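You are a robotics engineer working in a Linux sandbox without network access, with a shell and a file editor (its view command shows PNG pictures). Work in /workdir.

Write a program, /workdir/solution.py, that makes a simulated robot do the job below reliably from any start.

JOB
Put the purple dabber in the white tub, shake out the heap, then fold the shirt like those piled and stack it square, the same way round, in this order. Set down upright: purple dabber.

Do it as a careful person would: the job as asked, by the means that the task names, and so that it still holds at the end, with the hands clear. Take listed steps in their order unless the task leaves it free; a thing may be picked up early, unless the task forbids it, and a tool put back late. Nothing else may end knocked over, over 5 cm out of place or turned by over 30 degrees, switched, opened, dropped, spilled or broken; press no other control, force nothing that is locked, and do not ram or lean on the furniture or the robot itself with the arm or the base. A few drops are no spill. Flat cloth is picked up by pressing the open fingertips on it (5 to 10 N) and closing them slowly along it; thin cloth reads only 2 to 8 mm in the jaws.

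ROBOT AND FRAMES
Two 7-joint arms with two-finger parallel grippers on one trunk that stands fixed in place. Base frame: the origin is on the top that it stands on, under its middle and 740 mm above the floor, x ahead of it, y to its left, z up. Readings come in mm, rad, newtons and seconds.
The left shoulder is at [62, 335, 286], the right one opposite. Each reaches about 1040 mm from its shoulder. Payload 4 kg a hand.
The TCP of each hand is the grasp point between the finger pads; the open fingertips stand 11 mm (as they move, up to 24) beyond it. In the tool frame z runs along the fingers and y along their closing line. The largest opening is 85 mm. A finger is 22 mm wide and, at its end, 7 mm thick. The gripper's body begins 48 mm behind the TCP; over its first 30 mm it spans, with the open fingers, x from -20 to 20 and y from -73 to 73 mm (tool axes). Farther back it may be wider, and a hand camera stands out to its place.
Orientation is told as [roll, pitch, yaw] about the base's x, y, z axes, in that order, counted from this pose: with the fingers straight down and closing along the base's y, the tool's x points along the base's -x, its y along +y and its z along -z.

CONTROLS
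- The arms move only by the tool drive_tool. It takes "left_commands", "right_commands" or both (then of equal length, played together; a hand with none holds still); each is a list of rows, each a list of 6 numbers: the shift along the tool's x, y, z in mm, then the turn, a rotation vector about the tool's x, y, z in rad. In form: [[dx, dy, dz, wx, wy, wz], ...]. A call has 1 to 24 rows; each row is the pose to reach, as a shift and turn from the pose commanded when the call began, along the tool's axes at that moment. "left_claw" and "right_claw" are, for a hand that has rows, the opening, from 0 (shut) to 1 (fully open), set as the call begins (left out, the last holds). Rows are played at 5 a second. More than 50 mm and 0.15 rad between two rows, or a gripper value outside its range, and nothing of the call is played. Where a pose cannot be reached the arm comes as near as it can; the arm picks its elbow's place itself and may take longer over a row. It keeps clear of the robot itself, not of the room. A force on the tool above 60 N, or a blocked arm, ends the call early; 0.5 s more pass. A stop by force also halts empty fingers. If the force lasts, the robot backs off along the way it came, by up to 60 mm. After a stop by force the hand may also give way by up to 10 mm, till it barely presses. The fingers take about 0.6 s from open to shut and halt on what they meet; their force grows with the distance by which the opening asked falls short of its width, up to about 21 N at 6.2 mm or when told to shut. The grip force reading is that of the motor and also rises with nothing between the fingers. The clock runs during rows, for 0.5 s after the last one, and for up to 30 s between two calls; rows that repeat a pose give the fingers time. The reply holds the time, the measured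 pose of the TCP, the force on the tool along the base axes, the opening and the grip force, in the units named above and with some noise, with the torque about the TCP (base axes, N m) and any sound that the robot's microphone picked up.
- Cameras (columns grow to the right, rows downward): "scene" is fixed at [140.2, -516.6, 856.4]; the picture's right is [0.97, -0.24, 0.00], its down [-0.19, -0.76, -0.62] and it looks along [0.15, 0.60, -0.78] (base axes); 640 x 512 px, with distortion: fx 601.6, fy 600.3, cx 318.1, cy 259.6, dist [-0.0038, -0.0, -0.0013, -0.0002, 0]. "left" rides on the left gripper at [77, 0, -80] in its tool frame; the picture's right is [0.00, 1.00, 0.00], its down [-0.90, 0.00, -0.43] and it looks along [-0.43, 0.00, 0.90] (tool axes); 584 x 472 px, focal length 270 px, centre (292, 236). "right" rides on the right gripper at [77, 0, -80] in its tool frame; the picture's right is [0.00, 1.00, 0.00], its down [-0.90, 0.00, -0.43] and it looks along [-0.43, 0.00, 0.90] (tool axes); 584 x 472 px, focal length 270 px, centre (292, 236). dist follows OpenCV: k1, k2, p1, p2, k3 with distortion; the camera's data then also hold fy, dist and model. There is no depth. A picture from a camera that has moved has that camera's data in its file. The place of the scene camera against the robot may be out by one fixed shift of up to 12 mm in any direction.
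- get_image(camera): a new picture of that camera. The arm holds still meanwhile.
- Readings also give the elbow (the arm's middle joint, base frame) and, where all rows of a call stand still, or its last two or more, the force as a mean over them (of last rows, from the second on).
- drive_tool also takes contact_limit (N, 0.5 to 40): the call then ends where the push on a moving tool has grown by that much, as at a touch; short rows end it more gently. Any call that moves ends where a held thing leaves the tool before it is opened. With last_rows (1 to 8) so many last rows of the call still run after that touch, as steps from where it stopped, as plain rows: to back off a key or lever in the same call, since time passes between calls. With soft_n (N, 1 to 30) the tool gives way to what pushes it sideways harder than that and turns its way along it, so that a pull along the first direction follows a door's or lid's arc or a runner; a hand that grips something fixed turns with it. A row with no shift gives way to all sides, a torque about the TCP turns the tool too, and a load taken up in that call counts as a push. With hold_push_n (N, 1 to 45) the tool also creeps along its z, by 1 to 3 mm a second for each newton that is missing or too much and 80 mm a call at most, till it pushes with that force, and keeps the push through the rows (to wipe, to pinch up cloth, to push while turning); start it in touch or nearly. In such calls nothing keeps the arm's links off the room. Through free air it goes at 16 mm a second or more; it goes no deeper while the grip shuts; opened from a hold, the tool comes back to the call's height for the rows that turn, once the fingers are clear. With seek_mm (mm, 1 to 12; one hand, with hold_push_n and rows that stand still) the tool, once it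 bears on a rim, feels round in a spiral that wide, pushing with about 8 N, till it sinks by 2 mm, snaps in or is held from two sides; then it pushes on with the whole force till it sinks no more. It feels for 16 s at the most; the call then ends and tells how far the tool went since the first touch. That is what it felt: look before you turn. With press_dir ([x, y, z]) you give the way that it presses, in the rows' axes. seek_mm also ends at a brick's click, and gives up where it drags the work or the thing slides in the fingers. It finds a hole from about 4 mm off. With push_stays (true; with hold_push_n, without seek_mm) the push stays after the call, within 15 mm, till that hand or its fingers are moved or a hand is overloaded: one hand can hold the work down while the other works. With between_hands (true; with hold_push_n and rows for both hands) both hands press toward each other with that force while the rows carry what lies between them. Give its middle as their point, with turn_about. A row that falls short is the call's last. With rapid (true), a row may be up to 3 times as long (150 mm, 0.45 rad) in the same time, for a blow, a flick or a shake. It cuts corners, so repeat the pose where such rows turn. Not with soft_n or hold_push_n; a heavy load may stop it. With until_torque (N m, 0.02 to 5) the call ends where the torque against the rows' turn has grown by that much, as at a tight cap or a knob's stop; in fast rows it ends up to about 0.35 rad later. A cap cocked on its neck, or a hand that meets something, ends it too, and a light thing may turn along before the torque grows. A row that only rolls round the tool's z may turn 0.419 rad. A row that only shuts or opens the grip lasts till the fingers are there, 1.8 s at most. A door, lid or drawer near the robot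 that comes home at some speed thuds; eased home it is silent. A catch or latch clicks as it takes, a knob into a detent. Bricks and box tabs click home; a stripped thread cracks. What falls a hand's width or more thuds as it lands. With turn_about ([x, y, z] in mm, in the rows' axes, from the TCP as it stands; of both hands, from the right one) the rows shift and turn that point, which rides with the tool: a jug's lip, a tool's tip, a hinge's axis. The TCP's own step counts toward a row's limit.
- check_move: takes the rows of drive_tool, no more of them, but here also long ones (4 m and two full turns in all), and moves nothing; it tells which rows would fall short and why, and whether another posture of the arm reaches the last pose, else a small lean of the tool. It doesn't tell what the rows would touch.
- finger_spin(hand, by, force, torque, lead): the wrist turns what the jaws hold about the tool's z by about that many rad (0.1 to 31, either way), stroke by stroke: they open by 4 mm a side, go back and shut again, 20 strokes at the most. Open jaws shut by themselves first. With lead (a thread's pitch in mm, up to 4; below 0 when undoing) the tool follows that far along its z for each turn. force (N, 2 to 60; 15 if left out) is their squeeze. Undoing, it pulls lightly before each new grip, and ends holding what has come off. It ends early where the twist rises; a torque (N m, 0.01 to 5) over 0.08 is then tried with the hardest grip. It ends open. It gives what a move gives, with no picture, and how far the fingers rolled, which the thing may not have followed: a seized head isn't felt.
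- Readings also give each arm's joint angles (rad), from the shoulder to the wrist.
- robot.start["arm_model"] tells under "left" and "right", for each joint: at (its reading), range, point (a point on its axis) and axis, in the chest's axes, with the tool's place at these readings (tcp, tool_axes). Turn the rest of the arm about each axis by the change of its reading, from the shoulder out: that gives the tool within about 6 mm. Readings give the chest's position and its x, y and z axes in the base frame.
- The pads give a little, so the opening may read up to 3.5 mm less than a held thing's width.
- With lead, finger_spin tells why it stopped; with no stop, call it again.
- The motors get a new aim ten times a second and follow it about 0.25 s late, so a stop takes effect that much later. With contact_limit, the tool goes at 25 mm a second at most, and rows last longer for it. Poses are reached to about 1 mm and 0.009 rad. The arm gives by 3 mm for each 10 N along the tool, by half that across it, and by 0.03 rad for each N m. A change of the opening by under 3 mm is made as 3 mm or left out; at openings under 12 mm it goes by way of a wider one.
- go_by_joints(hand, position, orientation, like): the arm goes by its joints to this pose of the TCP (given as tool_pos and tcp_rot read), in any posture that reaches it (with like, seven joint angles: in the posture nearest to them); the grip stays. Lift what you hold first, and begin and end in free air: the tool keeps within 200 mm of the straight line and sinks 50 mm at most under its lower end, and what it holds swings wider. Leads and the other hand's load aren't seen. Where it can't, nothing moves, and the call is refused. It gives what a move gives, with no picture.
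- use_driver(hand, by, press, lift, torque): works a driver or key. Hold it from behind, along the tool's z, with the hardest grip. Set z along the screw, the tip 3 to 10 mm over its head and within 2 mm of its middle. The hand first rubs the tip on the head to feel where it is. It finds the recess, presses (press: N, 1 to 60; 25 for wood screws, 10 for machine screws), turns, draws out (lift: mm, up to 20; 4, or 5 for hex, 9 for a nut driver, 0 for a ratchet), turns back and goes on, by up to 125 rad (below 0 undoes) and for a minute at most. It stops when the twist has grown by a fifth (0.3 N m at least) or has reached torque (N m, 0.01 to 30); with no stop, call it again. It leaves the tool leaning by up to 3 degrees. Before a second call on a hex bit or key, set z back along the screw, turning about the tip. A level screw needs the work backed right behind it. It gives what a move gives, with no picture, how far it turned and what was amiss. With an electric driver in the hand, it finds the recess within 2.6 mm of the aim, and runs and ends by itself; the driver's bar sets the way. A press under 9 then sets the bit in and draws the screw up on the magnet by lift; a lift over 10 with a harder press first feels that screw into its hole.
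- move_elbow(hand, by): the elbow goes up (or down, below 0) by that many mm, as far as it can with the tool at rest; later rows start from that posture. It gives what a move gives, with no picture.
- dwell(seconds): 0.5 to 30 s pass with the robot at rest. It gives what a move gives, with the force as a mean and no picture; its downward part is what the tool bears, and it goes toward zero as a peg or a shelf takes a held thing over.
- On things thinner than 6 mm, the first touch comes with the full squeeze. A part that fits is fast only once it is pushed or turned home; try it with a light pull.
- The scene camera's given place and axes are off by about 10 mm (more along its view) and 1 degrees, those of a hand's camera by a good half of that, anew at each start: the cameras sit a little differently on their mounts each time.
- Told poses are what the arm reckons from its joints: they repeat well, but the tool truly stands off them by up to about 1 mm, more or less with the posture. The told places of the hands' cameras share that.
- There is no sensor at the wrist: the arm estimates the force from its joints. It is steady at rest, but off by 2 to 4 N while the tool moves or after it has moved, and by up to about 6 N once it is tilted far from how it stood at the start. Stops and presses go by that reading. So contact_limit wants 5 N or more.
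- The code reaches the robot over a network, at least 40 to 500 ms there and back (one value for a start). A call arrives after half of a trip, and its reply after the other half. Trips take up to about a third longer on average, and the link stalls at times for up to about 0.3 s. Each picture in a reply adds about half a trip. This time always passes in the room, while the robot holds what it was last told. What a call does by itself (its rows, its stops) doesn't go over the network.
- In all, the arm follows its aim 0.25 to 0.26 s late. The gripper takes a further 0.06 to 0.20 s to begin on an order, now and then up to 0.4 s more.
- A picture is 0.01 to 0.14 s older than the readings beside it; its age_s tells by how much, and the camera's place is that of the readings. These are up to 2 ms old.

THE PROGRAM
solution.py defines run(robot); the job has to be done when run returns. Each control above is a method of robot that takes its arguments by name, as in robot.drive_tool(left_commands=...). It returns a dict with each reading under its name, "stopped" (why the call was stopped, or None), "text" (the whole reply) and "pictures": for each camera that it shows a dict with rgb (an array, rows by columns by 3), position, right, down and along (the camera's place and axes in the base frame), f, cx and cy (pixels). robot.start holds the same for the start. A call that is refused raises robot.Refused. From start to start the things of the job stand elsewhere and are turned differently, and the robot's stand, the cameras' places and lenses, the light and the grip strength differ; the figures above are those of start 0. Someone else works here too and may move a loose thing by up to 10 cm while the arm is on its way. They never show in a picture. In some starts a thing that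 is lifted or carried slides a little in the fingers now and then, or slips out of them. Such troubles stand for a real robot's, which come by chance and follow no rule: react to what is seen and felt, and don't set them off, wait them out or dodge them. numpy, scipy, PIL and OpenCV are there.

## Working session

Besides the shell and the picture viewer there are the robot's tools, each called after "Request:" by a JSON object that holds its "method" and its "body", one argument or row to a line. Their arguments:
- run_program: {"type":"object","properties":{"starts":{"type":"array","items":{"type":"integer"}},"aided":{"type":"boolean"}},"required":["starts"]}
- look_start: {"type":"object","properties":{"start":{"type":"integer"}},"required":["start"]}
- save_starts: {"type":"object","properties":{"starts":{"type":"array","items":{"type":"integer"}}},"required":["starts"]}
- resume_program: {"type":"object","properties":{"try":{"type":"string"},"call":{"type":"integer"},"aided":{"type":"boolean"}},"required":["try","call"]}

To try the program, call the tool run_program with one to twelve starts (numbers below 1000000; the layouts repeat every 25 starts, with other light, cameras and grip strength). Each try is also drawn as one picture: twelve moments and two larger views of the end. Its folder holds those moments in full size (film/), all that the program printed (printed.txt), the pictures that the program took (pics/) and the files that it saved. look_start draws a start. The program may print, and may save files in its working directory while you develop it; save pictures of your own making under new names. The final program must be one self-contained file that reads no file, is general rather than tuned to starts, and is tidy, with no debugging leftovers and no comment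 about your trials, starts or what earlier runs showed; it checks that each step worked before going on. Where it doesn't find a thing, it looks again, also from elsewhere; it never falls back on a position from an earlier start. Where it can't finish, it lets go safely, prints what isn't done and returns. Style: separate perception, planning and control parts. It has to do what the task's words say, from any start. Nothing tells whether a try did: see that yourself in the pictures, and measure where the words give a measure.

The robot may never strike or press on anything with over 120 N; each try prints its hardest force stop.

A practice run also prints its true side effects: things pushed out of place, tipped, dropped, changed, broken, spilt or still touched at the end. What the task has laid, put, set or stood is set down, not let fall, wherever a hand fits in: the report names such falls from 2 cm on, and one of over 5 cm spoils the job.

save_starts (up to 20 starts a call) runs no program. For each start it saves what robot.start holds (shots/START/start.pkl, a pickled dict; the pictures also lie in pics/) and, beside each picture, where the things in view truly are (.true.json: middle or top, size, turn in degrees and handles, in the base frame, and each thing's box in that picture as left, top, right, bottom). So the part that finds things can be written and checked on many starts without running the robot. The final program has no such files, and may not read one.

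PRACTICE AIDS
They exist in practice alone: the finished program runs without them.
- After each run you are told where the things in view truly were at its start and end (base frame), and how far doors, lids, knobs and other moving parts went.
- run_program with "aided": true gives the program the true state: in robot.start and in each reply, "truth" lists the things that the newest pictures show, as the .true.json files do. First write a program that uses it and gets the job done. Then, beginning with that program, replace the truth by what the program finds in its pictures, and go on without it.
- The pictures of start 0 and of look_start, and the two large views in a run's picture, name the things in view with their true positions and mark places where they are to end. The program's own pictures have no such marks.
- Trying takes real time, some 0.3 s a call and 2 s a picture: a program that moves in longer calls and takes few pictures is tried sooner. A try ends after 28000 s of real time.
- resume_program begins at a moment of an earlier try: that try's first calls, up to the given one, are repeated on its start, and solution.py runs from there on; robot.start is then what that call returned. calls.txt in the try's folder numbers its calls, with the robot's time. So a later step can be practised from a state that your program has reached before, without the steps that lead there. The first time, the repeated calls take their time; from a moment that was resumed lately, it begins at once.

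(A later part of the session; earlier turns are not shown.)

```bash
cd /workdir; cat dev/x5.py dev/xhead.py; cat dev/d5.py; cat dev/sm.sh dev/lg.sh dev/fin.py dev/endv.py dev/sl.py dev/ten.py; cat dev/sim.py dev/simall.sh
```

```text
def run(robot):
    job = Job(robot); rig, scene = job.rig, job.scene
    job.survey(); job.put_dabber_in_tub(); job.fold_and_stack()
    pile = scene.pile; top = Frame(pile.frame.world((pile.size[0] / 2, 0)), pile.frame.heading + 180)
    try:
        hold = None
        for along in (20, 70):
            pinches = [Pinch(top.world((along, side * 70)), top.heading) for side in (-1, 1)]
            hold, station, cost = plan_hold(rig.now, *pinches, [], scene)
            log('pat cost', cost)
            if along == 20: rig.travel(standing_on(station, pile.top + 90, 30), 30)
            rig.drive([standing_on(station, pile.top + z, 30) for z in (60, 30, 6, 6, 30, 60)], 30)
        rig.rise(160)
        job.see_shirt(pile.place, pile.frame.heading, 15, 370); report(job.shirt, top); log('after pat', packet_error(job.shirt, pile))
    except Interrupted as e: log('trouble pat', e)
    log('REDO')
    try: job.fold_and_stack()
    except Unfinished as e: log('trouble final', e)
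    job.put_dabber_in_tub(); rig.go_home()


def setup(robot):
    job = Job(robot); rig, scene = job.rig, job.scene
    scene.table = Block(Frame(vec(0, 220), 0), (1120, 1344), 0)
    scene.tub = Block(Frame(vec(446, -308), 24), (115, 115), 40)
    scene.pile = Block(Frame(vec(319, 389), -1.3), (227, 189), 46)
    log('find_pile', 'Block(frame=Frame(origin=([319., 389.]), heading=-1.3')
    return job, rig, scene, scene.pile


def square_up(outline, frame):
    for _ in range(2):
        offsets = np.arange(-120, 121, 10.0)
        slope, start = stats.theilslopes(outline.ends(frame, offsets)[0], offsets)[:2]
        frame = Frame(frame.world((start, 0)), frame.heading - np.degrees(np.arctan(slope)))
        frame.origin = frame.world((0, np.median(np.mean(outline.sides(frame, np.arange(20, 220, 10.0)), 0))))
    return frame
import sys; ARG=sys.argv[1:]; sys.argv=sys.argv[:1]
exec(open('d4.py').read())
def strict(o,heading): return find_hem(o,heading)
def loose(o,rel,P):
    best=(P['thr'],None); tree=spatial.cKDTree(o.points)
    for a,b in itertools.permutations(o.corners(P['reach'],P['blunt']),2):
        if not len(rel): break
        width=length(b.place-a.place); frame=Frame((a.place+b.place)/2,bearing(b.place-a.place)+90)
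        da,db=[length(rel-c.place).min() for c in (a,b)]
        held,free=(a,b) if da<db else (b,a)
        if min(da,db)>P['near'] or max(da,db)<120 or not 170<width<345: continue
        bend=tree.query(np.linspace(a.place,b.place,14))[0].mean()
        beyond=-frame.local(o.points)[:,0].min()
        m=bend+abs(width-290)/P['w']+max(0,beyond-20)/3+abs(free.angle-90)/P['ang']+min(da,db)/P['d']
        if m<best[0]: best=(m,(frame,width))
    return best
def hp(frame,width): return [frame.world((17,s*(width/2-17))) for s in (-1,1)]
def key(r,pins): return pair({**r,'pin':pins})
D=[(i,r) for i,r in enumerate(R) if r['prev'] in 'CP' and r['after']!='first']
for i,r in D: r['strict']=strict(r['o'],r['lay'])
print('strict',collections.Counter(key(r,hp(*r['strict'])) for i,r in D if r['strict']))
D=[(i,r) for i,r in D if not r['strict']]
P0=dict(thr=20,reach=36,blunt=140,near=80,w=20,ang=8,d=30)
for ch in [{},dict(thr=14),dict(thr=17),dict(thr=25),dict(reach=24),dict(reach=50),dict(blunt=155),dict(w=10),dict(w=40),dict(ang=4),dict(ang=20),dict(d=12),dict(d=100),dict(near=55),dict(near=110)]:
    P={**P0,**ch}; out=[(r,loose(r['o'],r['rel'],P)) for i,r in D]
    print(ch,collections.Counter(key(r,hp(*b[1])) if b[1] else '-' for r,b in out).most_common())
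out=[(i,r,loose(r['o'],r['rel'],P0)) for i,r in D]
save('/workdir/viz/s.png',mont([draw(r,f"{i} {b[0]:.0f} {key(r,hp(*b[1]))}",hp(*b[1])) for i,r,b in sorted(out,key=lambda x:x[2][0]) if b[1]],8,0.75))
# summary of the logs of one run
for d in /workdir/runs/$1_start*; do echo "== $(basename $d)"; grep -a '^  plan_\(corner\|hem\|half\|right\)\|^trouble\|^packet\|^frame\|^   sides\|^   ends\|^hem\|out of reach\|Error\|left the tool\|force' $d/log.txt | grep -av 'dabber\|set_down' | sed 's/np.float64//g; s/array//g; s/Corner(place=(\(\[[^]]*\]\))[^C]*angle=([0-9.]*))/\1/g; s/\([0-9]\)\.[0-9]\{3,\}/\1/g; s/Frame(origin=//; s/Hold(side=//; s/heading=//; s/\.\([], ]\)/\1/g' | tr -s ' ' | cut -c1-${2:-200}; done
grep -v '^  find\|^  camera\|^find_pile' /workdir/runs/$1*/log.txt | sed 's/np.float64//g; s/array//g' | grep -v 'travel\|let_go\|get_image' | cut -c1-260
import sys,glob,os,re
from cam import *; from montage import *
# fin.py run starts... : last hand picture, top view about the pile, with the pile's outline
ims=[]
for s in sys.argv[2:]:
    d=f'/workdir/runs/{sys.argv[1]}_start{s}' if '_' not in s else f'/workdir/runs/{s}'
    fs=sorted(glob.glob(d+'/pics/*_left.png')+glob.glob(d+'/pics/*_right.png'))
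    l=[x for x in open(d+'/log.txt') if 'find_pile' in x and 'Block' in x][-1]
    m=re.search(r'origin=\(\[ *([-\d.]+), *([-\d.]+)\]\), heading=\(?([-\d.]+)',l); x,y,h=map(float,m.groups())
    sc=0.6; R=190
    import json
    def off(f):
        c=json.load(open(f[:-3]+'json')); return np.hypot(c['position'][0]-x,c['position'][1]-y)
    fs=[f for f in fs[-3:] if off(f)<330] or fs
    im=ortho(load(fs[-1]),int(x)-R,int(x)+R,int(y)-R,int(y)+R,60,sc).copy()
    n=im.shape[0]; M=cv2.getRotationMatrix2D((n/2,n/2),-h,1); im=cv2.warpAffine(im,M,(n,n))
    for g,c in ((0,(0,0,255)),(25,(255,0,0))):
        cv2.rectangle(im,(int(n/2-(94.5+g)/sc),int(n/2-(114.5+g)/sc)),(int(n/2+(94.5+g)/sc),int(n/2+(114.5+g)/sc)),c,1)
    ims.append(lab(im,s))
save('/workdir/viz/t.png',mont(ims,min(len(ims),4),0.6))
import sys,glob,os
from montage import *
# endv.py run starts... : the last film frame, cropped round the yellow shirt
ims=[]
for s in sys.argv[2:]:
    d=f'/workdir/runs/{sys.argv[1]}_start{s}' if '_' not in s else f'/workdir/runs/{s}'
    f=sorted(glob.glob(d+'/film/*.png'))[-1]; im=cv2.imread(f)[...,::-1]
    r,g,b=im.astype(int).transpose(2,0,1)
    m=((g-b>85)&(r-g<45)).astype(np.uint8); m=cv2.morphologyEx(m,cv2.MORPH_OPEN,np.ones((5,5)))
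    n,l,st,c=cv2.connectedComponentsWithStats(m)
    x,y=c[1+st[1:,4].argmax()] if n>1 else (300,150)
    x,y=int(np.clip(x,110,im.shape[1]-110)),int(np.clip(y,90,im.shape[0]-90))
    ims.append(lab(cv2.resize(im[y-90:y+90,x-110:x+110],None,fx=2.3,fy=2.3,interpolation=cv2.INTER_CUBIC),s))
save('/workdir/viz/s.png',mont(ims,min(3,len(ims)),1))
import glob,re,sys
for d in sorted(glob.glob(f'/workdir/runs/{sys.argv[1]}_start*')):
    L=[l.rstrip() for l in open(d+'/log.txt')]
    for i,l in enumerate(L):
        if l.startswith('trouble') and ('held thing' in l or 'slipped' in l or 'force' in l or 'pinch' in l or 'fell' in l):
            print(d[-12:], l[:110]); j=max(k for k in range(i) if 'set_jaws<pinch' in L[k])
            for m in L[j:i]:
                if m.startswith('#') and 'raise_elb' not in m and 'travel' not in m and 'get_image' not in m:
                    m=re.sub(r'\(\d+s cpu \d+\) | e\d+','',m); m=re.sub(r'stretch_and_shake','sas',m); print('     ',re.sub(r'<shake_out|<hang_by_\w+|<fold_and_stack','',m)[:175])
import glob,re,sys,numpy as np
np.set_printoptions(precision=1,suppress=True,linewidth=200)
def rd(l):
    m=re.findall(r'[LR]\((-?\d+) (-?\d+) (-?\d+)\) w([\d.]+) F\((-?\d+) (-?\d+) (-?\d+)\)',l); a=np.array(m,float); u=a[0,:2]-a[1,:2]; s=np.linalg.norm(u); u/=s
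    return f'{s:3.0f}:{-a[0,4:6]@u:+.0f}/{a[1,4:6]@u:+.0f} w{a[0,3]:.1f},{a[1,3]:.1f}'
for d in sorted(glob.glob(f'/workdir/runs/{sys.argv[1]}_start*')):
    L=[l.rstrip() for l in open(d+'/log.txt')]; n=0
    for i,l in enumerate(L):
        if ' stretch_and_shake<' in l and 'stretch_and_shake<' not in L[i-1].split(' t=')[0].split('<')[0]+'<':
            n+=1
            if n>int(sys.argv[2]): break
            print(d[-12:], 'C' if 'corners' in l else 'H', rd(L[i-1]),'|',rd(l),'STOP' if 'changed by' in l else 'LOST' if 'left the' in l else '    ','|',' | '.join(rd(m) for m in L[i+1:i+3] if m.startswith('#') and ' w' in m))
"""Plan every step for every layout from the true places, and report the worst faults along the rows."""
import sys,os; sys.path.insert(0,'/workdir/dev'); os.makedirs('/tmp/dry',exist_ok=True); os.chdir('/tmp/dry')
from fake import Fake
from ds import truth
exec(open(os.environ.get('SOL','/workdir/solution.py')).read())
print=builtins.print
FRONT={7:515,8:515,9:512,22:512,14:465}; RIGHT={7:-400,8:-400,13:-400,14:-400,22:-400,24:-400,1:-552,11:-552,12:-552,4:-900,10:-752}
NAMES=['arms','cross']+[h+n for h in 'LR' for n in('near','far','bend','roll','body','room','rear')]
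def world(k):
    T=truth(k); tp=T.get('folded blue painting shirt',dict(centre=[330,380],yaw=90)); tb=T['white tub']
    r=RIGHT.get(k,-450)
    return Scene(Block(Frame(vec(0,(r+900)/2),0),(2*FRONT.get(k,563),900-r),0),Block(Frame(vec(*tb['centre'][:2]),tb['yaw']),(115,115),40),
            Block(Frame(vec(*T['orange dabber']['centre'][:2]),0),(34,34),54),Block(Frame(vec(*tp['centre'][:2]),tp['yaw']-90),(227,189),46)),T
class Rec(Rig):
    def __init__(s,*a): super().__init__(*a); s.worst={}; s.lean={}; s.shifts={h:np.zeros(3) for h in HANDS}
    def rows_to(s,st,step):
        rows=super().rows_to(st,step); f=faults(rows,s.scene); e=3*np.log(np.expm1(np.maximum(f,1e-9))).max(0); tag=s.robot.tag
        s.worst[tag]=np.maximum(s.worst.get(tag,-99),e); s.lean[tag]=max(s.lean.get(tag,0),length(rows[...,4:]).max()); return rows
    def picture(s,hand): return None
class Shape:
    def __init__(s,pts,roof=None): s.points=np.vstack([np.linspace(a,b,int(length(b-a))+2) for a,b in zip(pts,np.roll(pts,-1,0))]); s.roof=roof; s.place=s.points.mean(0); s.area=0; s.cut=False
    sides=Outline.sides; ends=Outline.ends; block=Outline.block
def shirt_at(frame,w=158,n=428): return Shape(frame.world([(0,-w),(n-(w-48)*.4,-w),(n,-48),(n,48),(n-(w-48)*.4,w),(0,w)]),1)
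shows_tub=peek=lambda *a:True
along_the_sides=lambda o,f:f; report=packet_error=lambda *a:0
def go(k):
    scene,T=world(k); bot=Fake(); job=Job(bot); job.scene=scene; rig=job.rig=Rec(bot,scene); rig.go_home()
    c=vec(*T['yellow painting shirt']['centre'][:2]); oc=np.array(T['yellow painting shirt']['own_corners'])[:,:2]
    yaw=bearing(oc[3]-oc[2])-136.3+127.4; F=Frame(c,yaw-127.4)
    job.shirt=Shape(F.world([(100,0),(0,100),(-100,0),(0,-100)]))
    out=[]; t0=time.process_time(); fr=lambda f:f'({f.origin[0]:.0f},{f.origin[1]:.0f},{wrap(f.heading):.0f})'
    def look(place,heading,z,d): bot.tag+='_'; rig.look(place,z,d,[wrap(heading+t) for t in(0,90,180,270)])
    job.see_shirt=look
    def across(o,f): job.shirt=shirt_at(f,158,227); return f
    globals()['across_the_fold']=across
    bot.tag='dab'; D=Dabber(vec(*T['purple dabber']['centre'][:2])) if 'purple dabber' in T else None
    if D:
        job.dabber=D; globals()['find_dabber']=lambda v:D
        rig.look(scene.tub.place,40,280,range(-180,180,30)); rig.look(D.place,25,240,range(-180,180,30)); w=rig.widths; rig.widths=lambda:vec(23,23); job.move_dabber(plan_into_tub(rig.now,D,scene)); rig.widths=w
    bot.tag='heap'; look(c,0,8,340)
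    bot.tag='h1'; L1=job.hang_by_corners([Corner(F.world((-74,62)),F.heading+130,90),Corner(F.world((46,-95)),F.heading-75,90)])
    F1=Frame(L1.world((60,0)),L1.heading); job.shirt=shirt_at(F1); bot.tag='h2'
    F2=job.hang_by_hem(hem_pinches(F1,304)); job.shirt=shirt_at(F2)
    job.see_pile=lambda:rig.look(scene.pile.place,46,360,range(-180,180,30))
    bot.tag='half'; H=job.fold_in_half(F2); bot.tag='st'; job.stack(H)
    bot.tag='end'; rig.look(scene.tub.place,40,280,range(-180,180,30))
    print(k,fr(F1),fr(F2),fr(H),f't={bot.t:.0f} sw={bot.swings} cpu={time.process_time()-t0:.0f}','|',*[f"{t}:"+','.join(f'{NAMES[i]}{e[i]:.0f}' for i in np.flatnonzero(e>9)) for t,e in rig.worst.items() if e.max()>9],
          '| lean',*[f'{t}:{v:.0f}' for t,v in rig.lean.items() if v>42 and '_' not in t],'| REAL',*[f'{t}:{n}{x[1]}={x[0]:.0f}' for t,st in bot.stats.items() for n,x in st.items() if x[0]>0],flush=True)
for k in map(int,sys.argv[1:]):
    try: go(k)
    except Exception: print(k,traceback.format_exc()[-500:]); break
cd /workdir; (OMP_NUM_THREADS=1 python3 dev/sim.py 0 1 2 3 4 5 6 7 8 9 10 11 > /tmp/a.txt & OMP_NUM_THREADS=1 python3 dev/sim.py 13 14 15 16 17 18 19 20 21 22 23 24 > /tmp/b.txt; wait; cat /tmp/a.txt /tmp/b.txt | tr -s ' ' | sed 's/\. / /g; s/\.\]/]/g; s/\.0 / /g')
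```

```bash
cd /workdir/dev; python3 ten.py 032 2; python3 ten.py 031 2 | head -30; cat fake.py
```

```text
032_start100 C 366:-1/+0 w4.0,5.2 | 450:+4/+4 w4.0,5.2 STOP | 443:+3/+3 w4.0,5.2 | 436:+2/+3 w4.0,5.2
032_start100 H 274:+2/-1 w2.8,3.6 | 284:+2/-1 w2.8,3.6      | 284:+3/-1 w2.8,3.6 | 275:+0/+0 w2.8,3.6
032_start101 C 366:+1/+2 w4.1,5.1 | 454:+4/+7 w4.1,5.4      | 455:+6/+7 w4.1,5.4 | 446:+4/+6 w4.1,5.1
032_start101 H 272:+1/+1 w2.7,3.1 | 280:+2/+1 w2.7,3.1      | 280:+4/+3 w2.7,3.1 | 275:+1/+2 w2.7,3.1
032_start102 C 366:-0/+0 w4.3,6.9 | 455:+4/+4 w3.2,7.1      | 457:+3/+2 w3.2,7.1 | 447:+1/+3 w3.2,7.1
032_start102 H 273:+1/+1 w3.2,4.3 | 279:+2/+2 w3.2,4.3      | 279:+2/+2 w3.2,4.3 | 274:+1/+2 w3.2,4.3
032_start103 C 366:+1/-1 w4.1,6.3 | 455:+2/+4 w4.1,6.7      | 457:+6/+1 w4.1,6.7 | 449:+3/+0 w4.1,6.3
032_start103 H 271:+1/+1 w3.0,3.7 | 281:+3/+2 w3.0,3.7      | 282:+3/+3 w3.0,3.7 | 274:+2/+1 w3.0,3.7
032_start105 C 372:+1/+1 w5.3,4.1 | 457:+3/+4 w5.3,4.1      | 458:+2/+3 w5.3,4.1 | 449:+0/+3 w5.3,4.1
032_start105 C 325:+1/+3 w3.6,6.5 | 459:+3/+4 w3.6,6.8      | 459:+2/+4 w3.6,6.8 | 450:+1/+2 w3.6,6.5
032_start106 C 369:-1/+0 w6.1,4.4 | 457:-1/+0 w0.0,4.4 LOST | 457:-1/+0 w41.6,4.4
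032_start106 C 329:+0/+0 w3.6,4.4 | 457:+4/+4 w4.0,4.4      | 457:+4/+3 w4.0,4.4 | 448:+3/+3 w4.0,4.4
032_start108 C 368:+1/+0 w4.8,4.0 | 454:+3/+3 w4.8,4.3      | 456:+3/+2 w3.1,4.3 | 448:+1/+0 w3.1,4.3
032_start108 H 256:-1/+0 w2.9,4.0 | 270:+1/+3 w2.9,4.0      | 269:+1/+0 w2.9,4.0 | 272:+1/+1 w2.9,4.0
032_start111 C 364:+1/-1 w3.0,4.9 | 451:+5/+3 w3.0,4.9      | 451:+4/+2 w3.0,4.9 | 445:+2/+1 w3.0,4.9
032_start111 H 272:-1/-1 w2.3,4.2 | 279:+1/+1 w2.3,4.2      | 279:+0/-0 w2.3,4.2 | 274:+2/+0 w2.3,4.2
032_start117 C 371:+0/+1 w4.0,5.6 | 459:+5/+4 w4.0,6.0      | 460:+4/+1 w4.0,6.0 | 450:+2/+0 w4.0,5.6
032_start117 H 264:+2/+2 w2.8,3.2 | 280:+4/+3 w2.8,3.2      | 280:+3/+2 w2.8,3.2 | 273:+2/+2 w2.8,3.2
032_start118 C 366:+1/-2 w4.0,4.4 | 454:+5/+1 w4.0,4.4      | 454:+3/+1 w4.0,4.4 | 447:+1/+2 w4.0,4.4
032_start118 H 269:+1/-2 w3.6,4.0 | 280:+3/-1 w3.6,4.0      | 280:+1/+0 w4.0,4.0 | 273:+0/+2 w3.6,4.0
032_start119 C 370:-0/+0 w4.1,5.5 | 459:+2/+2 w4.1,5.5      | 460:+1/+2 w4.1,5.5 | 450:+2/-0 w4.1,5.3
032_start119 H 271:+0/+0 w3.1,4.3 | 280:+1/+1 w3.1,4.3      | 280:+3/+1 w3.1,4.3 | 273:+2/+0 w3.1,4.3
031_start104 C 380:+0/+1 w2.4,4.8 | 454:+2/+4 w2.4,4.8      | 455:+3/+3 w2.4,4.8 | 449:+2/+2 w2.4,4.8
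031_start104 H 273:+1/+2 w2.7,3.3 | 281:+3/+3 w2.7,3.3      | 281:+2/+2 w2.7,3.3 | 278:-0/+3 w2.7,3.3
031_start107 C 385:+0/-2 w4.5,6.0 | 457:+3/+4 w4.5,6.3      | 456:+4/+3 w4.5,6.3 | 448:+2/+2 w4.5,6.3
031_start107 H 261:-1/-0 w3.3,3.9 | 271:+1/+2 w3.3,3.9      | 272:+1/+0 w3.3,3.9 | 272:+1/+1 w3.3,3.9
031_start109 C 389:-0/-1 w3.2,3.9 | 460:+4/+4 w3.2,3.9      | 464:+4/+4 w3.2,3.9 | 453:+2/+2 w3.2,3.9
031_start109 H 259:+2/+1 w3.7,3.7 | 269:+3/+4 w3.7,3.7      | 268:+3/+4 w3.7,3.7 | 271:+2/+3 w3.7,3.7
031_start110 C 379:-1/+1 w6.4,4.8 | 455:+4/+2 w6.4,4.8      | 454:+1/+0 w6.4,4.8 | 450:+0/+0 w6.4,4.8
031_start110 C 370:+14/+14 w4.0,4.5 | 371:+13/+12 w4.0,4.0 STOP | 365:+11/+12 w4.0,4.0 | 366:+10/+10 w4.0,4.0
031_start112 C 379:+1/-1 w4.1,4.3 | 454:+4/+4 w4.1,4.8      | 455:+3/+3 w4.1,4.8 | 446:+3/+2 w4.1,4.8
031_start112 H 271:+3/-0 w2.8,4.1 | 280:+4/+3 w2.8,4.1      | 282:+4/+3 w2.8,4.1 | 275:+2/+2 w2.8,4.1
031_start113 C 380:+0/-1 w4.4,4.1 | 454:+2/+2 w4.4,4.1      | 454:+2/+3 w4.4,4.1 | 445:+1/+1 w4.4,4.1
031_start113 H 263:+1/-0 w3.2,4.4 | 276:+2/+2 w3.2,4.4      | 278:+3/+2 w3.2,4.4 | 277:+2/+2 w3.2,4.4
031_start114 C 385:+3/-2 w3.6,6.4 | 459:+6/+3 w3.6,6.8      | 461:+3/+2 w3.6,6.8 | 449:+2/+2 w3.6,6.4
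031_start114 H 257:+3/+2 w3.2,4.0 | 269:+4/+4 w3.2,4.0      | 268:+4/+2 w3.2,4.0 | 270:+2/+2 w3.2,4.0
031_start116 C 384:+1/-1 w2.9,5.5 | 457:+3/+2 w2.9,5.5      | 457:+2/+1 w2.9,5.5 | 449:+1/+0 w2.9,5.5
031_start116 H 274:+1/+2 w2.9,4.0 | 281:+2/-1 w2.9,4.0      | 282:+0/-0 w2.9,4.0 | 275:+1/+0 w2.9,4.0
031_start120 C 381:+2/+0 w4.0,4.5 | 454:+4/+2 w4.0,4.8      | 453:+3/+2 w4.0,4.8 | 445:+2/+0 w4.0,4.8
031_start120 H 256:+0/+0 w3.2,4.0 | 271:+4/+2 w3.2,4.0      | 271:+3/+0 w3.2,4.0 | 272:+3/+1 w3.2,4.0
031_start121 C 379:+2/+0 w3.2,4.4 | 452:+3/+4 w3.2,4.4      | 452:+2/+2 w3.2,4.4 | 447:+2/+1 w3.2,4.4
031_start121 H 273:+0/+0 w4.0,2.8 | 287:+1/+2 w4.0,2.8      | 287:+0/+0 w4.0,2.8 | 277:+2/+1 w4.0,2.8
031_start122 C 381:+0/+1 w4.0,4.7 | 453:+5/+5 w4.0,4.7      | 454:+3/+4 w4.0,4.7 | 446:+3/+2 w4.0,4.7
031_start122 H 272:-0/+0 w2.8,3.7 | 280:+2/+2 w2.8,3.7      | 281:-0/+2 w2.8,3.7 | 273:-0/+1 w2.8,3.7
031_start123 C 383:+1/-1 w3.5,4.7 | 456:+5/+4 w3.5,4.7      | 456:+3/+4 w3.5,4.7 | 449:+2/+2 w3.5,4.7
031_start123 H 253:-1/-0 w2.7,4.3 | 274:+4/+2 w2.7,4.3 STOP | 268:+1/+0 w2.7,4.3 | 264:+3/+1 w2.7,4.3
"""A stand-in robot with the arms' kinematics (minimum-norm steps), for dry runs of the planner."""
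import numpy as np, pickle
from scipy import linalg, spatial
from scipy.spatial.transform import Rotation as Rot
R0=np.diag([-1.,1,-1]); MODEL=pickle.load(open('/workdir/shots/5/start.pkl','rb'))['arm_model']; CH=np.array([0,0,286.])
LIM=np.array([3.05,2.2,3.05,2.53,3.05,2.04,3.05]); H=('left','right')
def fk(h,q):
    M=MODEL[h]; R=np.eye(3); t=np.zeros(3); pts=[]; ax=[]
    Qs=Rot.from_rotvec(np.array(M['axis'])*(q-M['at'])[:,None]).as_matrix()
    for p,a,Q in zip(np.array(M['point']),np.array(M['axis']),Qs):
        pts.append(R@p+t); ax.append(R@a); t=t+R@(p-Q@p); R=R@Q
    tcp=R@M['tcp']+t; J=np.vstack([np.cross(ax,tcp-np.array(pts)).T/1000,np.array(ax).T])
    return tcp+CH,R@np.array(M['tool_axes']).T,J,np.array(pts)+CH
def ik(h,q,p,R,n=4):
    for _ in range(n):
        tcp,A,J,_p=fk(h,q); e=np.r_[(p-tcp)/1000,Rot.from_matrix(R@A.T).as_rotvec()]
        q=q+J.T@np.linalg.solve(J@J.T+1e-5*np.eye(6),e)
    return q
def seg(a,b):
    t=np.linspace(0,1,14)[:,None]; return spatial.distance.cdist(a[0]+t*(a[1]-a[0]),b[0]+t*(b[1]-b[0])).min()
class Fake:
    class Refused(Exception): pass
    def __init__(s):
        s.q={h:np.array(MODEL[h]['at']) for h in H}; s.p={h:fk(h,s.q[h])[0] for h in H}; s.R={h:Rot.from_matrix(fk(h,s.q[h])[1]).as_matrix() for h in H}
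        s.w={h:85.3 for h in H}; s.t=0; s.start=s.rep(); s.tag=''; s.stats={}; s.swings=0
    def rep(s):
        d={'clock':round(s.t,1),'stopped':None,'text':'clock'}
        for h in H: d.update({h+'_tool_pos':s.p[h].tolist(),h+'_tcp_rot':Rot.from_matrix(s.R[h]@R0).as_euler('xyz').tolist(),h+'_grip_width':s.w[h],h+'_force':[0,0,0],h+'_joint angles':s.q[h].tolist(),h+'_elbow':fk(h,s.q[h])[3][3].tolist()})
        return d
    def note(s):
        P={}; v={}
        for h in H:
            tcp,A,J,p=fk(h,s.q[h]); sh=p[0]*[1,1,0]+CH
            P[h]=[(sh*[1,1,0],sh),(sh,p[3]),(p[3],p[5]),(p[5],tcp-A[:,2]*110)]
            ex=np.degrees(np.abs(s.q[h])-LIM); v[h[0].upper()+'j']=(ex.max()+4,int(ex.argmax())+1); v[h[0].upper()+'wall']=(-160-p[3][0],'')
        v['gap']=max((128-seg(a,b),'cufh'[i]+'cufh'[j]) for i,a in enumerate(P['left']) for j,b in enumerate(P['right']))
        st=s.stats.setdefault(s.tag,{})
        for k,x in v.items(): st[k]=max(st.get(k,x),x,key=lambda y:y[0])
    def drive_tool(s,**k):
        f=3 if k.get('rapid') else 1; way={}
        for h in H:
            rows=np.array(k[h+'_commands']); P=np.vstack([np.zeros(6),rows]); Q=Rot.from_rotvec(P[:,3:])
            assert len(rows)<=24 and np.linalg.norm(np.diff(P[:,:3],axis=0),axis=1).max()<=50*f and (Q[:-1].inv()*Q[1:]).magnitude().max()<=0.15*f,(h,rows)
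            way[h]=[(s.p[h]+s.R[h]@r[:3],s.R[h]@q) for r,q in zip(rows,Q[1:].as_matrix())]
            if h+'_claw' in k: s.w[h]=round(max(3,k[h+'_claw']*85),1)
        for i in range(len(rows)):
            for h in H: s.p[h],s.R[h]=way[h][i]; s.q[h]=ik(h,s.q[h],*way[h][i],3)
            s.note()
        s.t+=0.2*len(rows)+0.7; return s.rep()
    def move_elbow(s,hand,by):
        q=s.q[hand]; z0=fk(hand,q)[3][3][2]
        for _ in range(60):
            _a,_b,J,p=fk(hand,q); n=linalg.null_space(J)[:,0]*0.04
            c=[ik(hand,q+d,s.p[hand],s.R[hand],1) for d in(n,-n)]; z=[fk(hand,x)[3][3][2] for x in c]; i=int(np.argmax(z))
            if z[i]<p[3][2]+0.9 or z[i]>z0+by or (np.abs(c[i])>LIM).any(): break
            q=c[i]
        s.q[hand]=q; s.t+=1.1; return s.rep()
    def go_by_joints(s,hand,position,orientation,like):
        s.p[hand]=np.array(position); s.R[hand]=Rot.from_euler('xyz',orientation).as_matrix()@R0; s.q[hand]=ik(hand,np.array(like),s.p[hand],s.R[hand]); s.t+=7; s.swings+=1; return s.rep()
    def get_image(s,camera):
        return {'pictures':{camera:dict(rgb=np.zeros((472,584,3),np.uint8),position=s.p[camera],right=[1,0,0],down=[0,-1,0],along=[0,0,-1],f=270,cx=292,cy=236)}}
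```

```bash
cd /workdir/dev; grep -av '^  find\|^  camera' ../runs/032_start100/log.txt | sed 's/np.float64//g; s/array//g' | cut -c1-220 | head -130
```

```text
#1 swing_to<go_home<survey<run t=8.0 (7s cpu 0) L(400 300 420) w85.2 F(-2 -1 0) e3 R(413 -354 306) w85.2 F(-0 0 0) e263  
#2 swing_to<go_home<survey<run t=16.0 (18s cpu 0) L(400 300 420) w85.2 F(-2 -1 0) e3 R(400 -300 420) w85.2 F(-0 -1 -1) e5  
#3 picture<survey<run<run get_image {'camera': 'left'}
   truth {'centre': [246, -223, 32], 'corners': [[346, -197, 2], [237, -122, 3], [149, -237, 7], [288, -318, 14]], 'top_z': 111, 'own_corners': [[242, -174, 1], [267, -235, 1], [298, -294, 1], [184, -185, 1]], 'lies_open
#4 picture<survey<run<run get_image {'camera': 'right'}
   truth {'centre': [246, -223, 32], 'corners': [[346, -197, 2], [237, -122, 3], [149, -237, 7], [288, -318, 14]], 'top_z': 111, 'own_corners': [[242, -174, 1], [267, -235, 1], [298, -294, 1], [184, -185, 1]], 'lies_open
#5 follow<travel<look t=20.3 (29s cpu 2) L(400 149 223) w85.2 F(0 1 -1) e21 R(382 -231 229) w85.2 F(-0 -2 0) e8  
#6 picture<look<locate<see_tub get_image {'camera': 'right'}
   truth {'centre': [246, -223, 32], 'corners': [[346, -197, 2], [237, -122, 3], [149, -237, 7], [288, -318, 14]], 'top_z': 111, 'own_corners': [[242, -174, 1], [267, -235, 1], [298, -294, 1], [184, -185, 1]], 'lies_open
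#7 follow<travel<look t=24.1 (39s cpu 2) L(399 415 224) w85.2 F(-1 -1 1) e2 R(370 34 199) w85.2 F(-0 -0 -1) e39  
#8 follow<travel<look t=26.2 (42s cpu 2) L(398 615 226) w85.2 F(1 -0 0) e15 R(361 234 174) w85.2 F(1 -0 -1) e34  
#9 picture<look<locate<put_dabber_in_tub get_image {'camera': 'right'}
   truth {'centre': [246, -223, 32], 'corners': [[346, -197, 2], [237, -122, 3], [149, -237, 7], [288, -318, 14]], 'top_z': 111, 'own_corners': [[242, -174, 1], [267, -235, 1], [298, -294, 1], [184, -185, 1]], 'lies_open
  plan_into_tub 0.5s -> Transfer(hand='right', take=([427., 231., 25., -15., 0., -0.]), put=([ 453., -240., 29., -34., 0., -0.]))
#10 follow<travel<move_dabber t=29.9 (48s cpu 3) L(398 612 225) w85.2 F(1 -1 -0) e15 R(428 232 96) w85.2 F(-0 -2 0) e35  
#11 picture<move_dabber<put_dabber_in_tub<run get_image {'camera': 'right'}
   truth {'centre': [246, -223, 32], 'corners': [[346, -197, 2], [237, -122, 3], [149, -237, 7], [288, -318, 14]], 'top_z': 111, 'own_corners': [[242, -174, 1], [267, -235, 1], [298, -294, 1], [184, -185, 1]], 'lies_open
#12 set_jaws<move_dabber<put_dabber_in_tub t=31.6 (52s cpu 3) L(398 612 225) w85.2 F(1 -1 0) e15 R(428 232 96) w60.0 F(-0 -2 0) e35  
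#13 move_dabber<put_dabber_in_tub<run t=34.1 (55s cpu 3) L(398 612 225) w85.2 F(1 -1 -0) e15 R(428 232 50) w60.0 F(0 -1 -0) e36  
#14 set_jaws<move_dabber<put_dabber_in_tub t=35.3 (56s cpu 3) L(398 612 225) w85.2 F(1 -1 -0) e15 R(428 232 50) w21.6 F(0 -1 -0) e36  
#15 move_dabber<put_dabber_in_tub<run t=40.6 (64s cpu 3) L(401 141 223) w85.2 F(1 0 1) e21 R(454 -240 118) w21.6 F(-1 -1 -3) e38  
#16 picture<move_dabber<put_dabber_in_tub<run get_image {'camera': 'right'}
   truth {'centre': [246, -223, 32], 'corners': [[346, -197, 2], [237, -122, 3], [149, -237, 7], [288, -318, 14]], 'top_z': 111, 'own_corners': [[242, -174, 1], [267, -235, 1], [298, -294, 1], [184, -185, 1]], 'lies_open
  shows_tub 0.0s -> np.True_
#17 set_down<move_dabber<put_dabber_in_tub t=45.2 (73s cpu 3) L(401 142 224) w85.2 F(1 0 1) e22 R(454 -239 55) w21.6 F(-1 -1 0) e37 stopped in row 17 (right hand): the force on the tool changed by as much as was asked; t
#18 set_jaws<let_go<set_down t=46.5 (75s cpu 3) L(401 142 224) w85.2 F(1 0 1) e22 R(454 -239 54) w44.0 F(-1 -1 -0) e37  
#19 rise<let_go<set_down t=47.9 (77s cpu 3) L(401 142 224) w85.2 F(1 -0 1) e22 R(454 -240 164) w44.0 F(-0 -0 -0) e33  
#20 follow<travel<look t=50.5 (80s cpu 3) L(391 -45 225) w85.2 F(-0 -1 -0) e29 R(427 -426 194) w84.8 F(-1 -0 -1) e20  
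#21 follow<travel<look t=52.6 (82s cpu 3) L(382 -231 226) w85.2 F(0 -2 1) e20 R(400 -612 223) w85.2 F(-2 0 -0) e13  
#22 picture<look<locate<see_tub get_image {'camera': 'left'}
   truth {'centre': [246, -223, 32], 'corners': [[346, -197, 2], [237, -122, 3], [149, -237, 7], [288, -318, 14]], 'top_z': 111, 'own_corners': [[242, -174, 1], [267, -235, 1], [298, -294, 1], [184, -185, 1]], 'lies_open
#23 follow<travel<look t=56.2 (88s cpu 3) L(180 -215 254) w85.2 F(0 1 0) e22 R(400 -594 223) w85.2 F(0 0 -0) e14  
#24 picture<look<locate<see_shirt get_image {'camera': 'left'}
   truth {'centre': [246, -223, 32], 'corners': [[346, -197, 2], [237, -122, 3], [149, -237, 7], [288, -318, 14]], 'top_z': 111, 'own_corners': [[242, -174, 1], [267, -235, 1], [298, -294, 1], [184, -185, 1]], 'lies_open
hem (14.0, None) roof None area 27820.747703594738
  plan_corner_hang 2.6s -> 4.8 Hold(side=1, turns=([-180.,  -49.])) Frame(origin=([140., 100.]), heading=(-30.0)) 
#25 follow<travel<pinch t=63.0 (103s cpu 6) L(173 -183 199) w42.4 F(0 -0 -2) e48 R(334 -417 186) w42.0 F(1 -2 -1) e25  
#26 follow<travel<pinch t=65.8 (107s cpu 6) L(169 -162 110) w42.4 F(-0 1 0) e66 R(289 -299 113) w42.0 F(1 0 -2) e71  
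#27 raise_elbows<follow<travel<pinch t=67.1 (108s cpu 6) L(168 -162 110) w42.4 F(-1 1 -0) e42 R(290 -298 112) w42.0 F(2 -0 -0) e71  
#28 raise_elbows<follow<travel<pinch t=68.3 (109s cpu 6) L(168 -162 110) w42.4 F(-1 1 -0) e42 R(290 -299 112) w42.0 F(2 -1 1) e58  
#29 pinch<hang_by_corners<shake_out t=69.6 (131s cpu 6) L(168 -163 23) w42.8 F(0 0 8) e39 R(290 -299 25) w43.2 F(2 -0 10) e43  
#30 set_jaws<pinch<hang_by_corners t=71.5 (181s cpu 6) L(170 -163 25) w4.4 F(1 1 10) e38 R(292 -298 27) w6.4 F(3 -0 14) e44  
#31 follow<carry<stretch_and_shake t=74.2 (264s cpu 6) L(126 -55 399) w4.0 F(0 -0 -1) e25 R(294 -251 400) w6.4 F(1 -1 -1) e53  
#32 follow<carry<stretch_and_shake t=78.0 (354s cpu 6) L(247 249 503) w4.0 F(-1 1 -1) e106 R(69 -71 503) w5.2 F(-0 -0 -0) e163  
#33 raise_elbows<follow<carry<stretch_and_shake t=79.3 (379s cpu 6) L(247 249 503) w4.0 F(0 1 -1) e76 R(68 -71 503) w5.2 F(0 0 0) e163  
#34 raise_elbows<follow<carry<stretch_and_shake t=81.3 (418s cpu 6) L(247 249 503) w4.0 F(0 1 -1) e78 R(69 -71 503) w5.2 F(1 -0 0) e69  
#35 stretch_and_shake<hang_by_corners<shake_out t=84.2 (476s cpu 6) L(268 286 504) w4.0 F(-2 -4 0) e98 R(51 -108 502) w5.2 F(3 3 -2) e98 stopped in row 1 (right hand): the force on the tool changed by as much as was aske
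#36 stretch_and_shake<hang_by_corners<shake_out t=86.5 (519s cpu 6) L(266 282 503) w4.0 F(-0 -3 -2) e96 R(52 -106 502) w5.2 F(2 2 -3) e91  
#37 follow<carry<hang_by_corners t=88.8 (567s cpu 6) L(345 236 272) w4.0 F(-1 -2 -1) e5 R(130 -143 273) w5.2 F(1 3 -1) e41  
#38 follow<carry<hang_by_corners t=91.6 (601s cpu 6) L(468 88 78) w4.0 F(1 2 -2) e75 R(316 -174 77) w5.2 F(-0 0 -1) e76  
#39 raise_elbows<follow<carry<hang_by_corners t=92.9 (613s cpu 6) L(468 88 78) w4.0 F(0 1 -2) e48 R(316 -174 76) w5.2 F(-0 0 -1) e76  
#40 raise_elbows<follow<carry<hang_by_corners t=94.2 (625s cpu 6) L(468 88 78) w4.0 F(0 1 -2) e48 R(316 -174 76) w5.2 F(0 -0 -2) e54  
#41 set_jaws<let_go<hang_by_corners t=96.4 (639s cpu 6) L(468 88 78) w42.0 F(0 2 -1) e48 R(316 -174 76) w42.4 F(0 -0 -2) e55  
#42 rise<let_go<hang_by_corners t=97.8 (649s cpu 6) L(467 88 188) w42.0 F(1 2 -1) e40 R(316 -175 187) w42.4 F(0 -2 -2) e38  
#43 follow<travel<look t=100.5 (654s cpu 6) L(329 66 410) w85.2 F(0 0 -1) e7 R(398 -371 222) w85.2 F(0 -1 -0) e17  
#44 picture<look<locate<see_shirt get_image {'camera': 'left'}
   truth {'centre': [351, -24, 10], 'corners': [[520, 105, 19], [307, 202, 11], [126, -41, 15], [328, -242, 6]], 'top_z': 58, 'own_corners': [[307, 202, 11], [126, -39, 3], [312, -184, 3], [488, 103, 11]], 'lies_open': 0
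hem ((4.150091221696728), (Frame(origin=([216.,  81.]), heading=(-35.797542120119815)), (299.66695701639844))) roof None area 91647.96818973715
  plan_hem_hang 2.1s -> 5.7 Hold(side=-1, turns=([-225.,   45.])) Frame(origin=([100.,  30.]), heading=10) 
#45 follow<travel<pinch t=106.8 (662s cpu 9) L(317 135 262) w35.6 F(0 -1 -0) e2 R(250 -170 186) w36.4 F(0 0 -2) e16  
#46 follow<travel<pinch t=109.0 (666s cpu 9) L(309 180 111) w35.6 F(1 2 2) e18 R(150 -36 111) w36.4 F(2 -1 -0) e91  
#47 raise_elbows<follow<travel<pinch t=110.5 (667s cpu 9) L(309 180 111) w35.6 F(1 2 2) e17 R(150 -37 111) w36.4 F(1 -0 -0) e54  
#48 pinch<hang_by_hem<shake_out t=112.4 (676s cpu 9) L(310 180 25) w36.4 F(2 -1 13) e8 R(150 -36 25) w36.8 F(0 -3 8) e41  
#49 set_jaws<pinch<hang_by_hem t=118.1 (720s cpu 9) L(311 178 26) w3.2 F(1 -3 16) e7 R(152 -35 26) w4.0 F(4 -0 13) e43  
#50 follow<carry<stretch_and_shake t=121.6 (749s cpu 9) L(422 99 436) w2.8 F(1 -2 -2) e8 R(265 -122 434) w3.6 F(1 -2 -0) e10  
#51 follow<carry<stretch_and_shake t=124.7 (769s cpu 9) L(479 237 543) w2.8 F(0 -2 1) e20 R(522 -34 541) w3.6 F(0 -1 -2) e26  
#52 stretch_and_shake<hang_by_hem<shake_out t=125.6 (775s cpu 9) L(477 241 543) w2.8 F(1 -2 1) e20 R(523 -39 541) w3.6 F(-2 -1 -1) e27  
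#53 stretch_and_shake<hang_by_hem<shake_out t=128.1 (792s cpu 9) L(478 241 543) w2.8 F(2 -3 -0) e19 R(523 -39 542) w3.6 F(-1 -1 -1) e28  
#54 follow<carry<hang_by_hem t=130.9 (812s cpu 9) L(345 213 258) w2.8 F(-0 0 0) e1 R(390 -58 258) w3.6 F(-0 0 -1) e39  
#55 follow<carry<hang_by_hem t=133.6 (840s cpu 9) L(98 163 41) w2.8 F(2 0 2) e1 R(142 -99 42) w3.6 F(0 -0 1) e21  
#56 set_jaws<let_go<hang_by_hem t=134.9 (847s cpu 9) L(98 163 42) w41.6 F(2 1 1) e2 R(143 -100 42) w41.6 F(-3 -2 -1) e22  
#57 rise<let_go<hang_by_hem t=136.2 (853s cpu 9) L(100 162 161) w41.6 F(0 2 -2) e9 R(143 -100 163) w41.6 F(0 -1 -1) e24  
#58 follow<travel<look t=138.5 (855s cpu 9) L(200 146 317) w85.2 F(-0 -0 -2) e12 R(271 -207 192) w85.2 F(-0 0 -2) e6  
#59 follow<travel<look t=140.6 (856s cpu 9) L(297 129 470) w84.8 F(-0 1 -1) e21 R(399 -314 222) w85.2 F(-1 -1 -0) e5  
#60 picture<look<locate<see_shirt get_image {'camera': 'left'}
   truth {'centre': [314, 59, 5], 'corners': [[487, -99, 11], [426, 261, 14], [89, 171, 2], [128, -117, 2]], 'top_z': 28, 'own_corners': [[98, 178, 4], [138, -113, 2], [429, -88, 1], [376, 252, 1]], 'lies_open': 0.9, 'ne
frame Frame(origin=([99., 30.]), heading=(8.396029253540473)) area 135052 cut False roof [291. -17.]
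   sides [-133. -163. -159. -158. -160. -161. -159. -160. -159. -184. -183. -187. -187. -132.  -62.] [134. 160. 159. 160. 159. 160. 159. 161. 179. 187. 197. 198. 183.  99.  45.]
   ends [-0. -1. -1. -1. -1. -1.  0.  1.  3. 10. 10.  6.  5.] [416. 422. 432. 427. 420. 416. 415. 416. 422. 428. 414. 409. 402.]
  plan_half_fold 15.6s -> 6.2 Hold(side=-1, turns=([-180.,    0.])) Frame(origin=([290., 110.]), heading=-75) 
#61 follow<travel<pinch t=158.9 (886s cpu 25) L(292 164 317) w38.4 F(0 -2 2) e20 R(362 -195 192) w37.6 F(0 -2 -1) e3  
#62 follow<travel<pinch t=161.0 (888s cpu 25) L(289 199 111) w38.4 F(-0 0 1) e30 R(326 -76 110) w37.6 F(0 -0 -1) e3  
#63 pinch<fold_in_half<fold_and_stack t=162.8 (896s cpu 25) L(289 198 25) w40.8 F(0 1 8) e21 R(326 -75 25) w38.4 F(1 1 9) e1  
#64 set_jaws<pinch<fold_in_half t=168.5 (964s cpu 25) L(290 198 26) w6.4 F(1 -0 14) e21 R(327 -74 26) w6.8 F(-2 -1 14) e1  
#65 follow<carry<fold_in_half t=172.0 (1014s cpu 25) L(456 226 314) w4.8 F(-0 -0 -1) e28 R(494 -53 313) w4.8 F(0 -2 -1) e1  
#66 follow<carry<fold_in_half t=175.8 (1061s cpu 25) L(498 -2 314) w4.8 F(0 -0 -1) e8 R(256 -153 312) w4.8 F(0 -2 -1) e8  
#67 follow<carry<fold_in_half t=179.4 (1106s cpu 25) L(464 14 147) w4.4 F(2 0 -0) e11 R(190 -61 147) w4.8 F(3 1 0) e22  
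#68 follow<carry<fold_in_half t=181.6 (1129s cpu 25) L(423 161 37) w4.4 F(0 -2 1) e123 R(150 85 38) w4.8 F(-2 -1 -1) e25  
#69 raise_elbows<follow<carry<fold_in_half t=182.6 (1136s cpu 25) L(423 160 37) w4.4 F(0 -2 1) e123 R(151 85 38) w4.8 F(-2 -1 -0) e25  ['left hand out of reach, approached as far as the arm can: row 1']
#70 set_jaws<let_go<fold_in_half t=183.9 (1147s cpu 25) L(423 160 37) w44.4 F(0 -1 1) e123 R(151 85 38) w43.6 F(-3 -1 -0) e25  
#71 rise<let_go<fold_in_half t=185.3 (1149s cpu 25) L(423 160 161) w44.4 F(1 -2 1) e110 R(150 83 163) w43.6 F(-1 1 -0) e25  
#72 swing_to<unwind<travel<look t=202.5 (1166s cpu 25) L(422 158 161) w44.4 F(-0 -2 -0) e2 R(150 83 162) w43.6 F(-0 -0 -1) e25  
#73 follow<travel<look t=205.8 (1171s cpu 25) L(339 361 224) w85.2 F(0 -3 1) e244 R(300 63 199) w84.8 F(0 1 -0) e22  
#74 raise_elbows<follow<travel<look t=206.8 (1172s cpu 25) L(338 361 224) w85.2 F(1 -3 1) e243 R(300 63 199) w84.8 F(0 1 -1) e22  ['left hand out of reach, approached as far as the arm can: row 1']
#75 follow<travel<look t=209.0 (1174s cpu 25) L(284 497 265) w85.2 F(2 -2 1) e352 R(399 50 223) w84.8 F(-1 -2 0) e24  
#76 raise_elbows<follow<travel<look t=210.0 (1175s cpu 25) L(284 497 265) w85.2 F(2 -2 1) e352 R(399 50 223) w84.8 F(-1 -2 -0) e24  ['left hand out of reach, approached as far as the arm can: row 1']
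#77 picture<look<locate<see_pile get_image {'camera': 'left'}
   truth {'centre': [306, 31, 8], 'corners': [[474, -30, 15], [443, 164, 16], [132, 78, 20], [185, -102, 9]], 'top_z': 29, 'own_corners': [[477, -23, 7], [187, -96, 2], [125, -17, 1], [496, 81, 1]], 'lies_open': 0.51, 'n
#78 swing_to<unwind<travel<look t=226.2 (1193s cpu 26) L(285 496 264) w85.2 F(-1 -2 -0) e2 R(399 50 223) w84.8 F(-1 -2 -0) e24  
#79 follow<travel<look t=229.4 (1197s cpu 26) L(294 249 266) w85.2 F(0 0 0) e19 R(398 -196 222) w84.8 F(-1 -1 -1) e12  
#80 follow<travel<look t=231.6 (1198s cpu 26) L(300 62 268) w85.2 F(1 0 1) e30 R(399 -380 222) w84.8 F(1 -1 -1) e1  
#81 picture<look<locate<see_shirt get_image {'camera': 'left'}
   truth {'centre': [306, 31, 8], 'corners': [[474, -30, 15], [443, 164, 16], [132, 78, 20], [185, -102, 9]], 'top_z': 29, 'own_corners': [[477, -23, 7], [187, -96, 2], [125, -17, 1], [496, 81, 1]], 'lies_open': 0.51, 'n
frame Frame(origin=([285., 131.]), heading=(-75.14263887969554)) area 75130 cut False roof [ 81. -17.]
   sides [-163. -177. -197. -197. -200. -181. -154.] [166. 178. 194. 207. 206. 178. 147.]
   ends [ 0.  0. -1. -1. -1. -1. -1. -1. -1. -1.  0.  1.  1.] [208. 210. 212. 212. 213. 213. 213. 214. 214. 214. 213. 213. 212.]
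#82 follow<travel<pinch t=235.7 (1203s cpu 26) L(339 102 215) w40.4 F(0 -2 2) e32 R(408 -192 192) w40.0 F(0 0 -1) e25  
#83 follow<travel<pinch t=239.9 (1206s cpu 26) L(378 140 112) w40.4 F(-0 -0 -1) e22 R(416 -4 112) w40.0 F(1 1 -1) e70  
#84 raise_elbows<follow<travel<pinch t=241.2 (1208s cpu 26) L(378 140 112) w40.4 F(-0 -1 -2) e22 R(416 -4 112) w40.0 F(0 -1 -0) e39  
#85 pinch<stack<fold_and_stack t=242.5 (1213s cpu 26) L(378 141 27) w41.2 F(-1 0 12) e33 R(417 -4 27) w40.8 F(-2 -1 8) e45  
#86 set_jaws<pinch<stack t=244.3 (1241s cpu 26) L(379 140 28) w6.8 F(0 -0 14) e32 R(418 -2 29) w6.8 F(-3 -2 12) e44  
#87 follow<carry<stack t=247.3 (1315s cpu 26) L(185 93 242) w5.6 F(1 -0 -0) e13 R(222 -57 243) w6.4 F(0 -1 -1) e11  
#88 follow<carry<stack t=250.0 (1351s cpu 26) L(280 229 383) w4.8 F(0 -1 -0) e47 R(248 79 383) w6.4 F(2 -1 -1) e30  
#89 follow<carry<stack t=253.2 (1385s cpu 26) L(392 442 384) w4.8 F(1 -1 -1) e41 R(257 374 382) w6.4 F(-0 -2 -1) e16  
#90 follow<carry<stack t=256.8 (1436s cpu 26) L(363 535 220) w4.8 F(2 0 0) e93 R(229 472 218) w6.4 F(-1 -2 -1) e21  
#91 raise_elbows<follow<carry<stack t=258.3 (1517s cpu 26) L(363 535 220) w4.4 F(1 0 -0) e54 R(228 472 218) w6.4 F(-0 -2 -0) e20  
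#92 follow<carry<stack t=261.2 (1640s cpu 27) L(415 374 86) w4.4 F(1 4 2) e107 R(271 324 84) w6.4 F(0 -1 1) e81  
#93 raise_elbows<follow<carry<stack t=262.7 (1659s cpu 27) L(415 374 86) w4.4 F(1 3 2) e58 R(272 325 84) w6.4 F(2 -0 0) e80  
#94 raise_elbows<follow<carry<stack t=264.9 (1696s cpu 27) L(415 374 86) w4.4 F(1 3 2) e59 R(272 325 84) w6.4 F(0 -1 -2) e48  
#95 set_jaws<let_go<stack t=266.7 (1718s cpu 27) L(415 374 86) w47.6 F(1 2 1) e60 R(272 325 84) w47.2 F(0 -1 -1) e48  
#96 rise<let_go<stack t=268.0 (1724s cpu 27) L(415 374 195) w47.6 F(1 2 1) e45 R(272 323 193) w47.2 F(0 -2 -2) e10  
#97 follow<travel<look t=270.2 (1727s cpu 27) L(312 399 282) w85.2 F(2 0 -1) e26 R(348 158 212) w84.8 F(-1 -2 0) e23  
#98 follow<travel<look t=271.9 (1729s cpu 27) L(242 416 339) w85.2 F(2 2 -1) e152 R(399 49 224) w85.2 F(0 1 -1) e33  
#99 raise_elbows<follow<travel<look t=273.6 (1731s cpu 27) L(243 416 339) w85.2 F(0 2 -0) e75 R(399 50 223) w85.2 F(-1 0 -2) e33  
#100 picture<look<locate<see_shirt get_image {'camera': 'left'}
   truth {'centre': [304, 433, 60], 'corners': [[427, 383, 65], [387, 516, 93], [173, 479, 40], [220, 318, 52]], 'top_z': 94, 'own_corners': [[227, 368, 54], [212, 416, 48], [299, 415, 46], [273, 459, 62]], 'lies_open': 
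frame Frame(origin=([412., 467.]), heading=197.06083297729492) area 39172 cut False roof [ 91. -18.]
   sides [-66. -76. -85. -91. -93. -94. -94. -83.] [50. 97. 93. 95. 96. 96. 96. 83.]
   ends [83. 32.  1.  2.  4.  7.  7.  6.  6.  6. 15. 14. 18.] [212. 227. 230. 225. 225. 221. 220. 220. 226. 229. 230. 229. 204.]
packet_error -11.090068605151671
```

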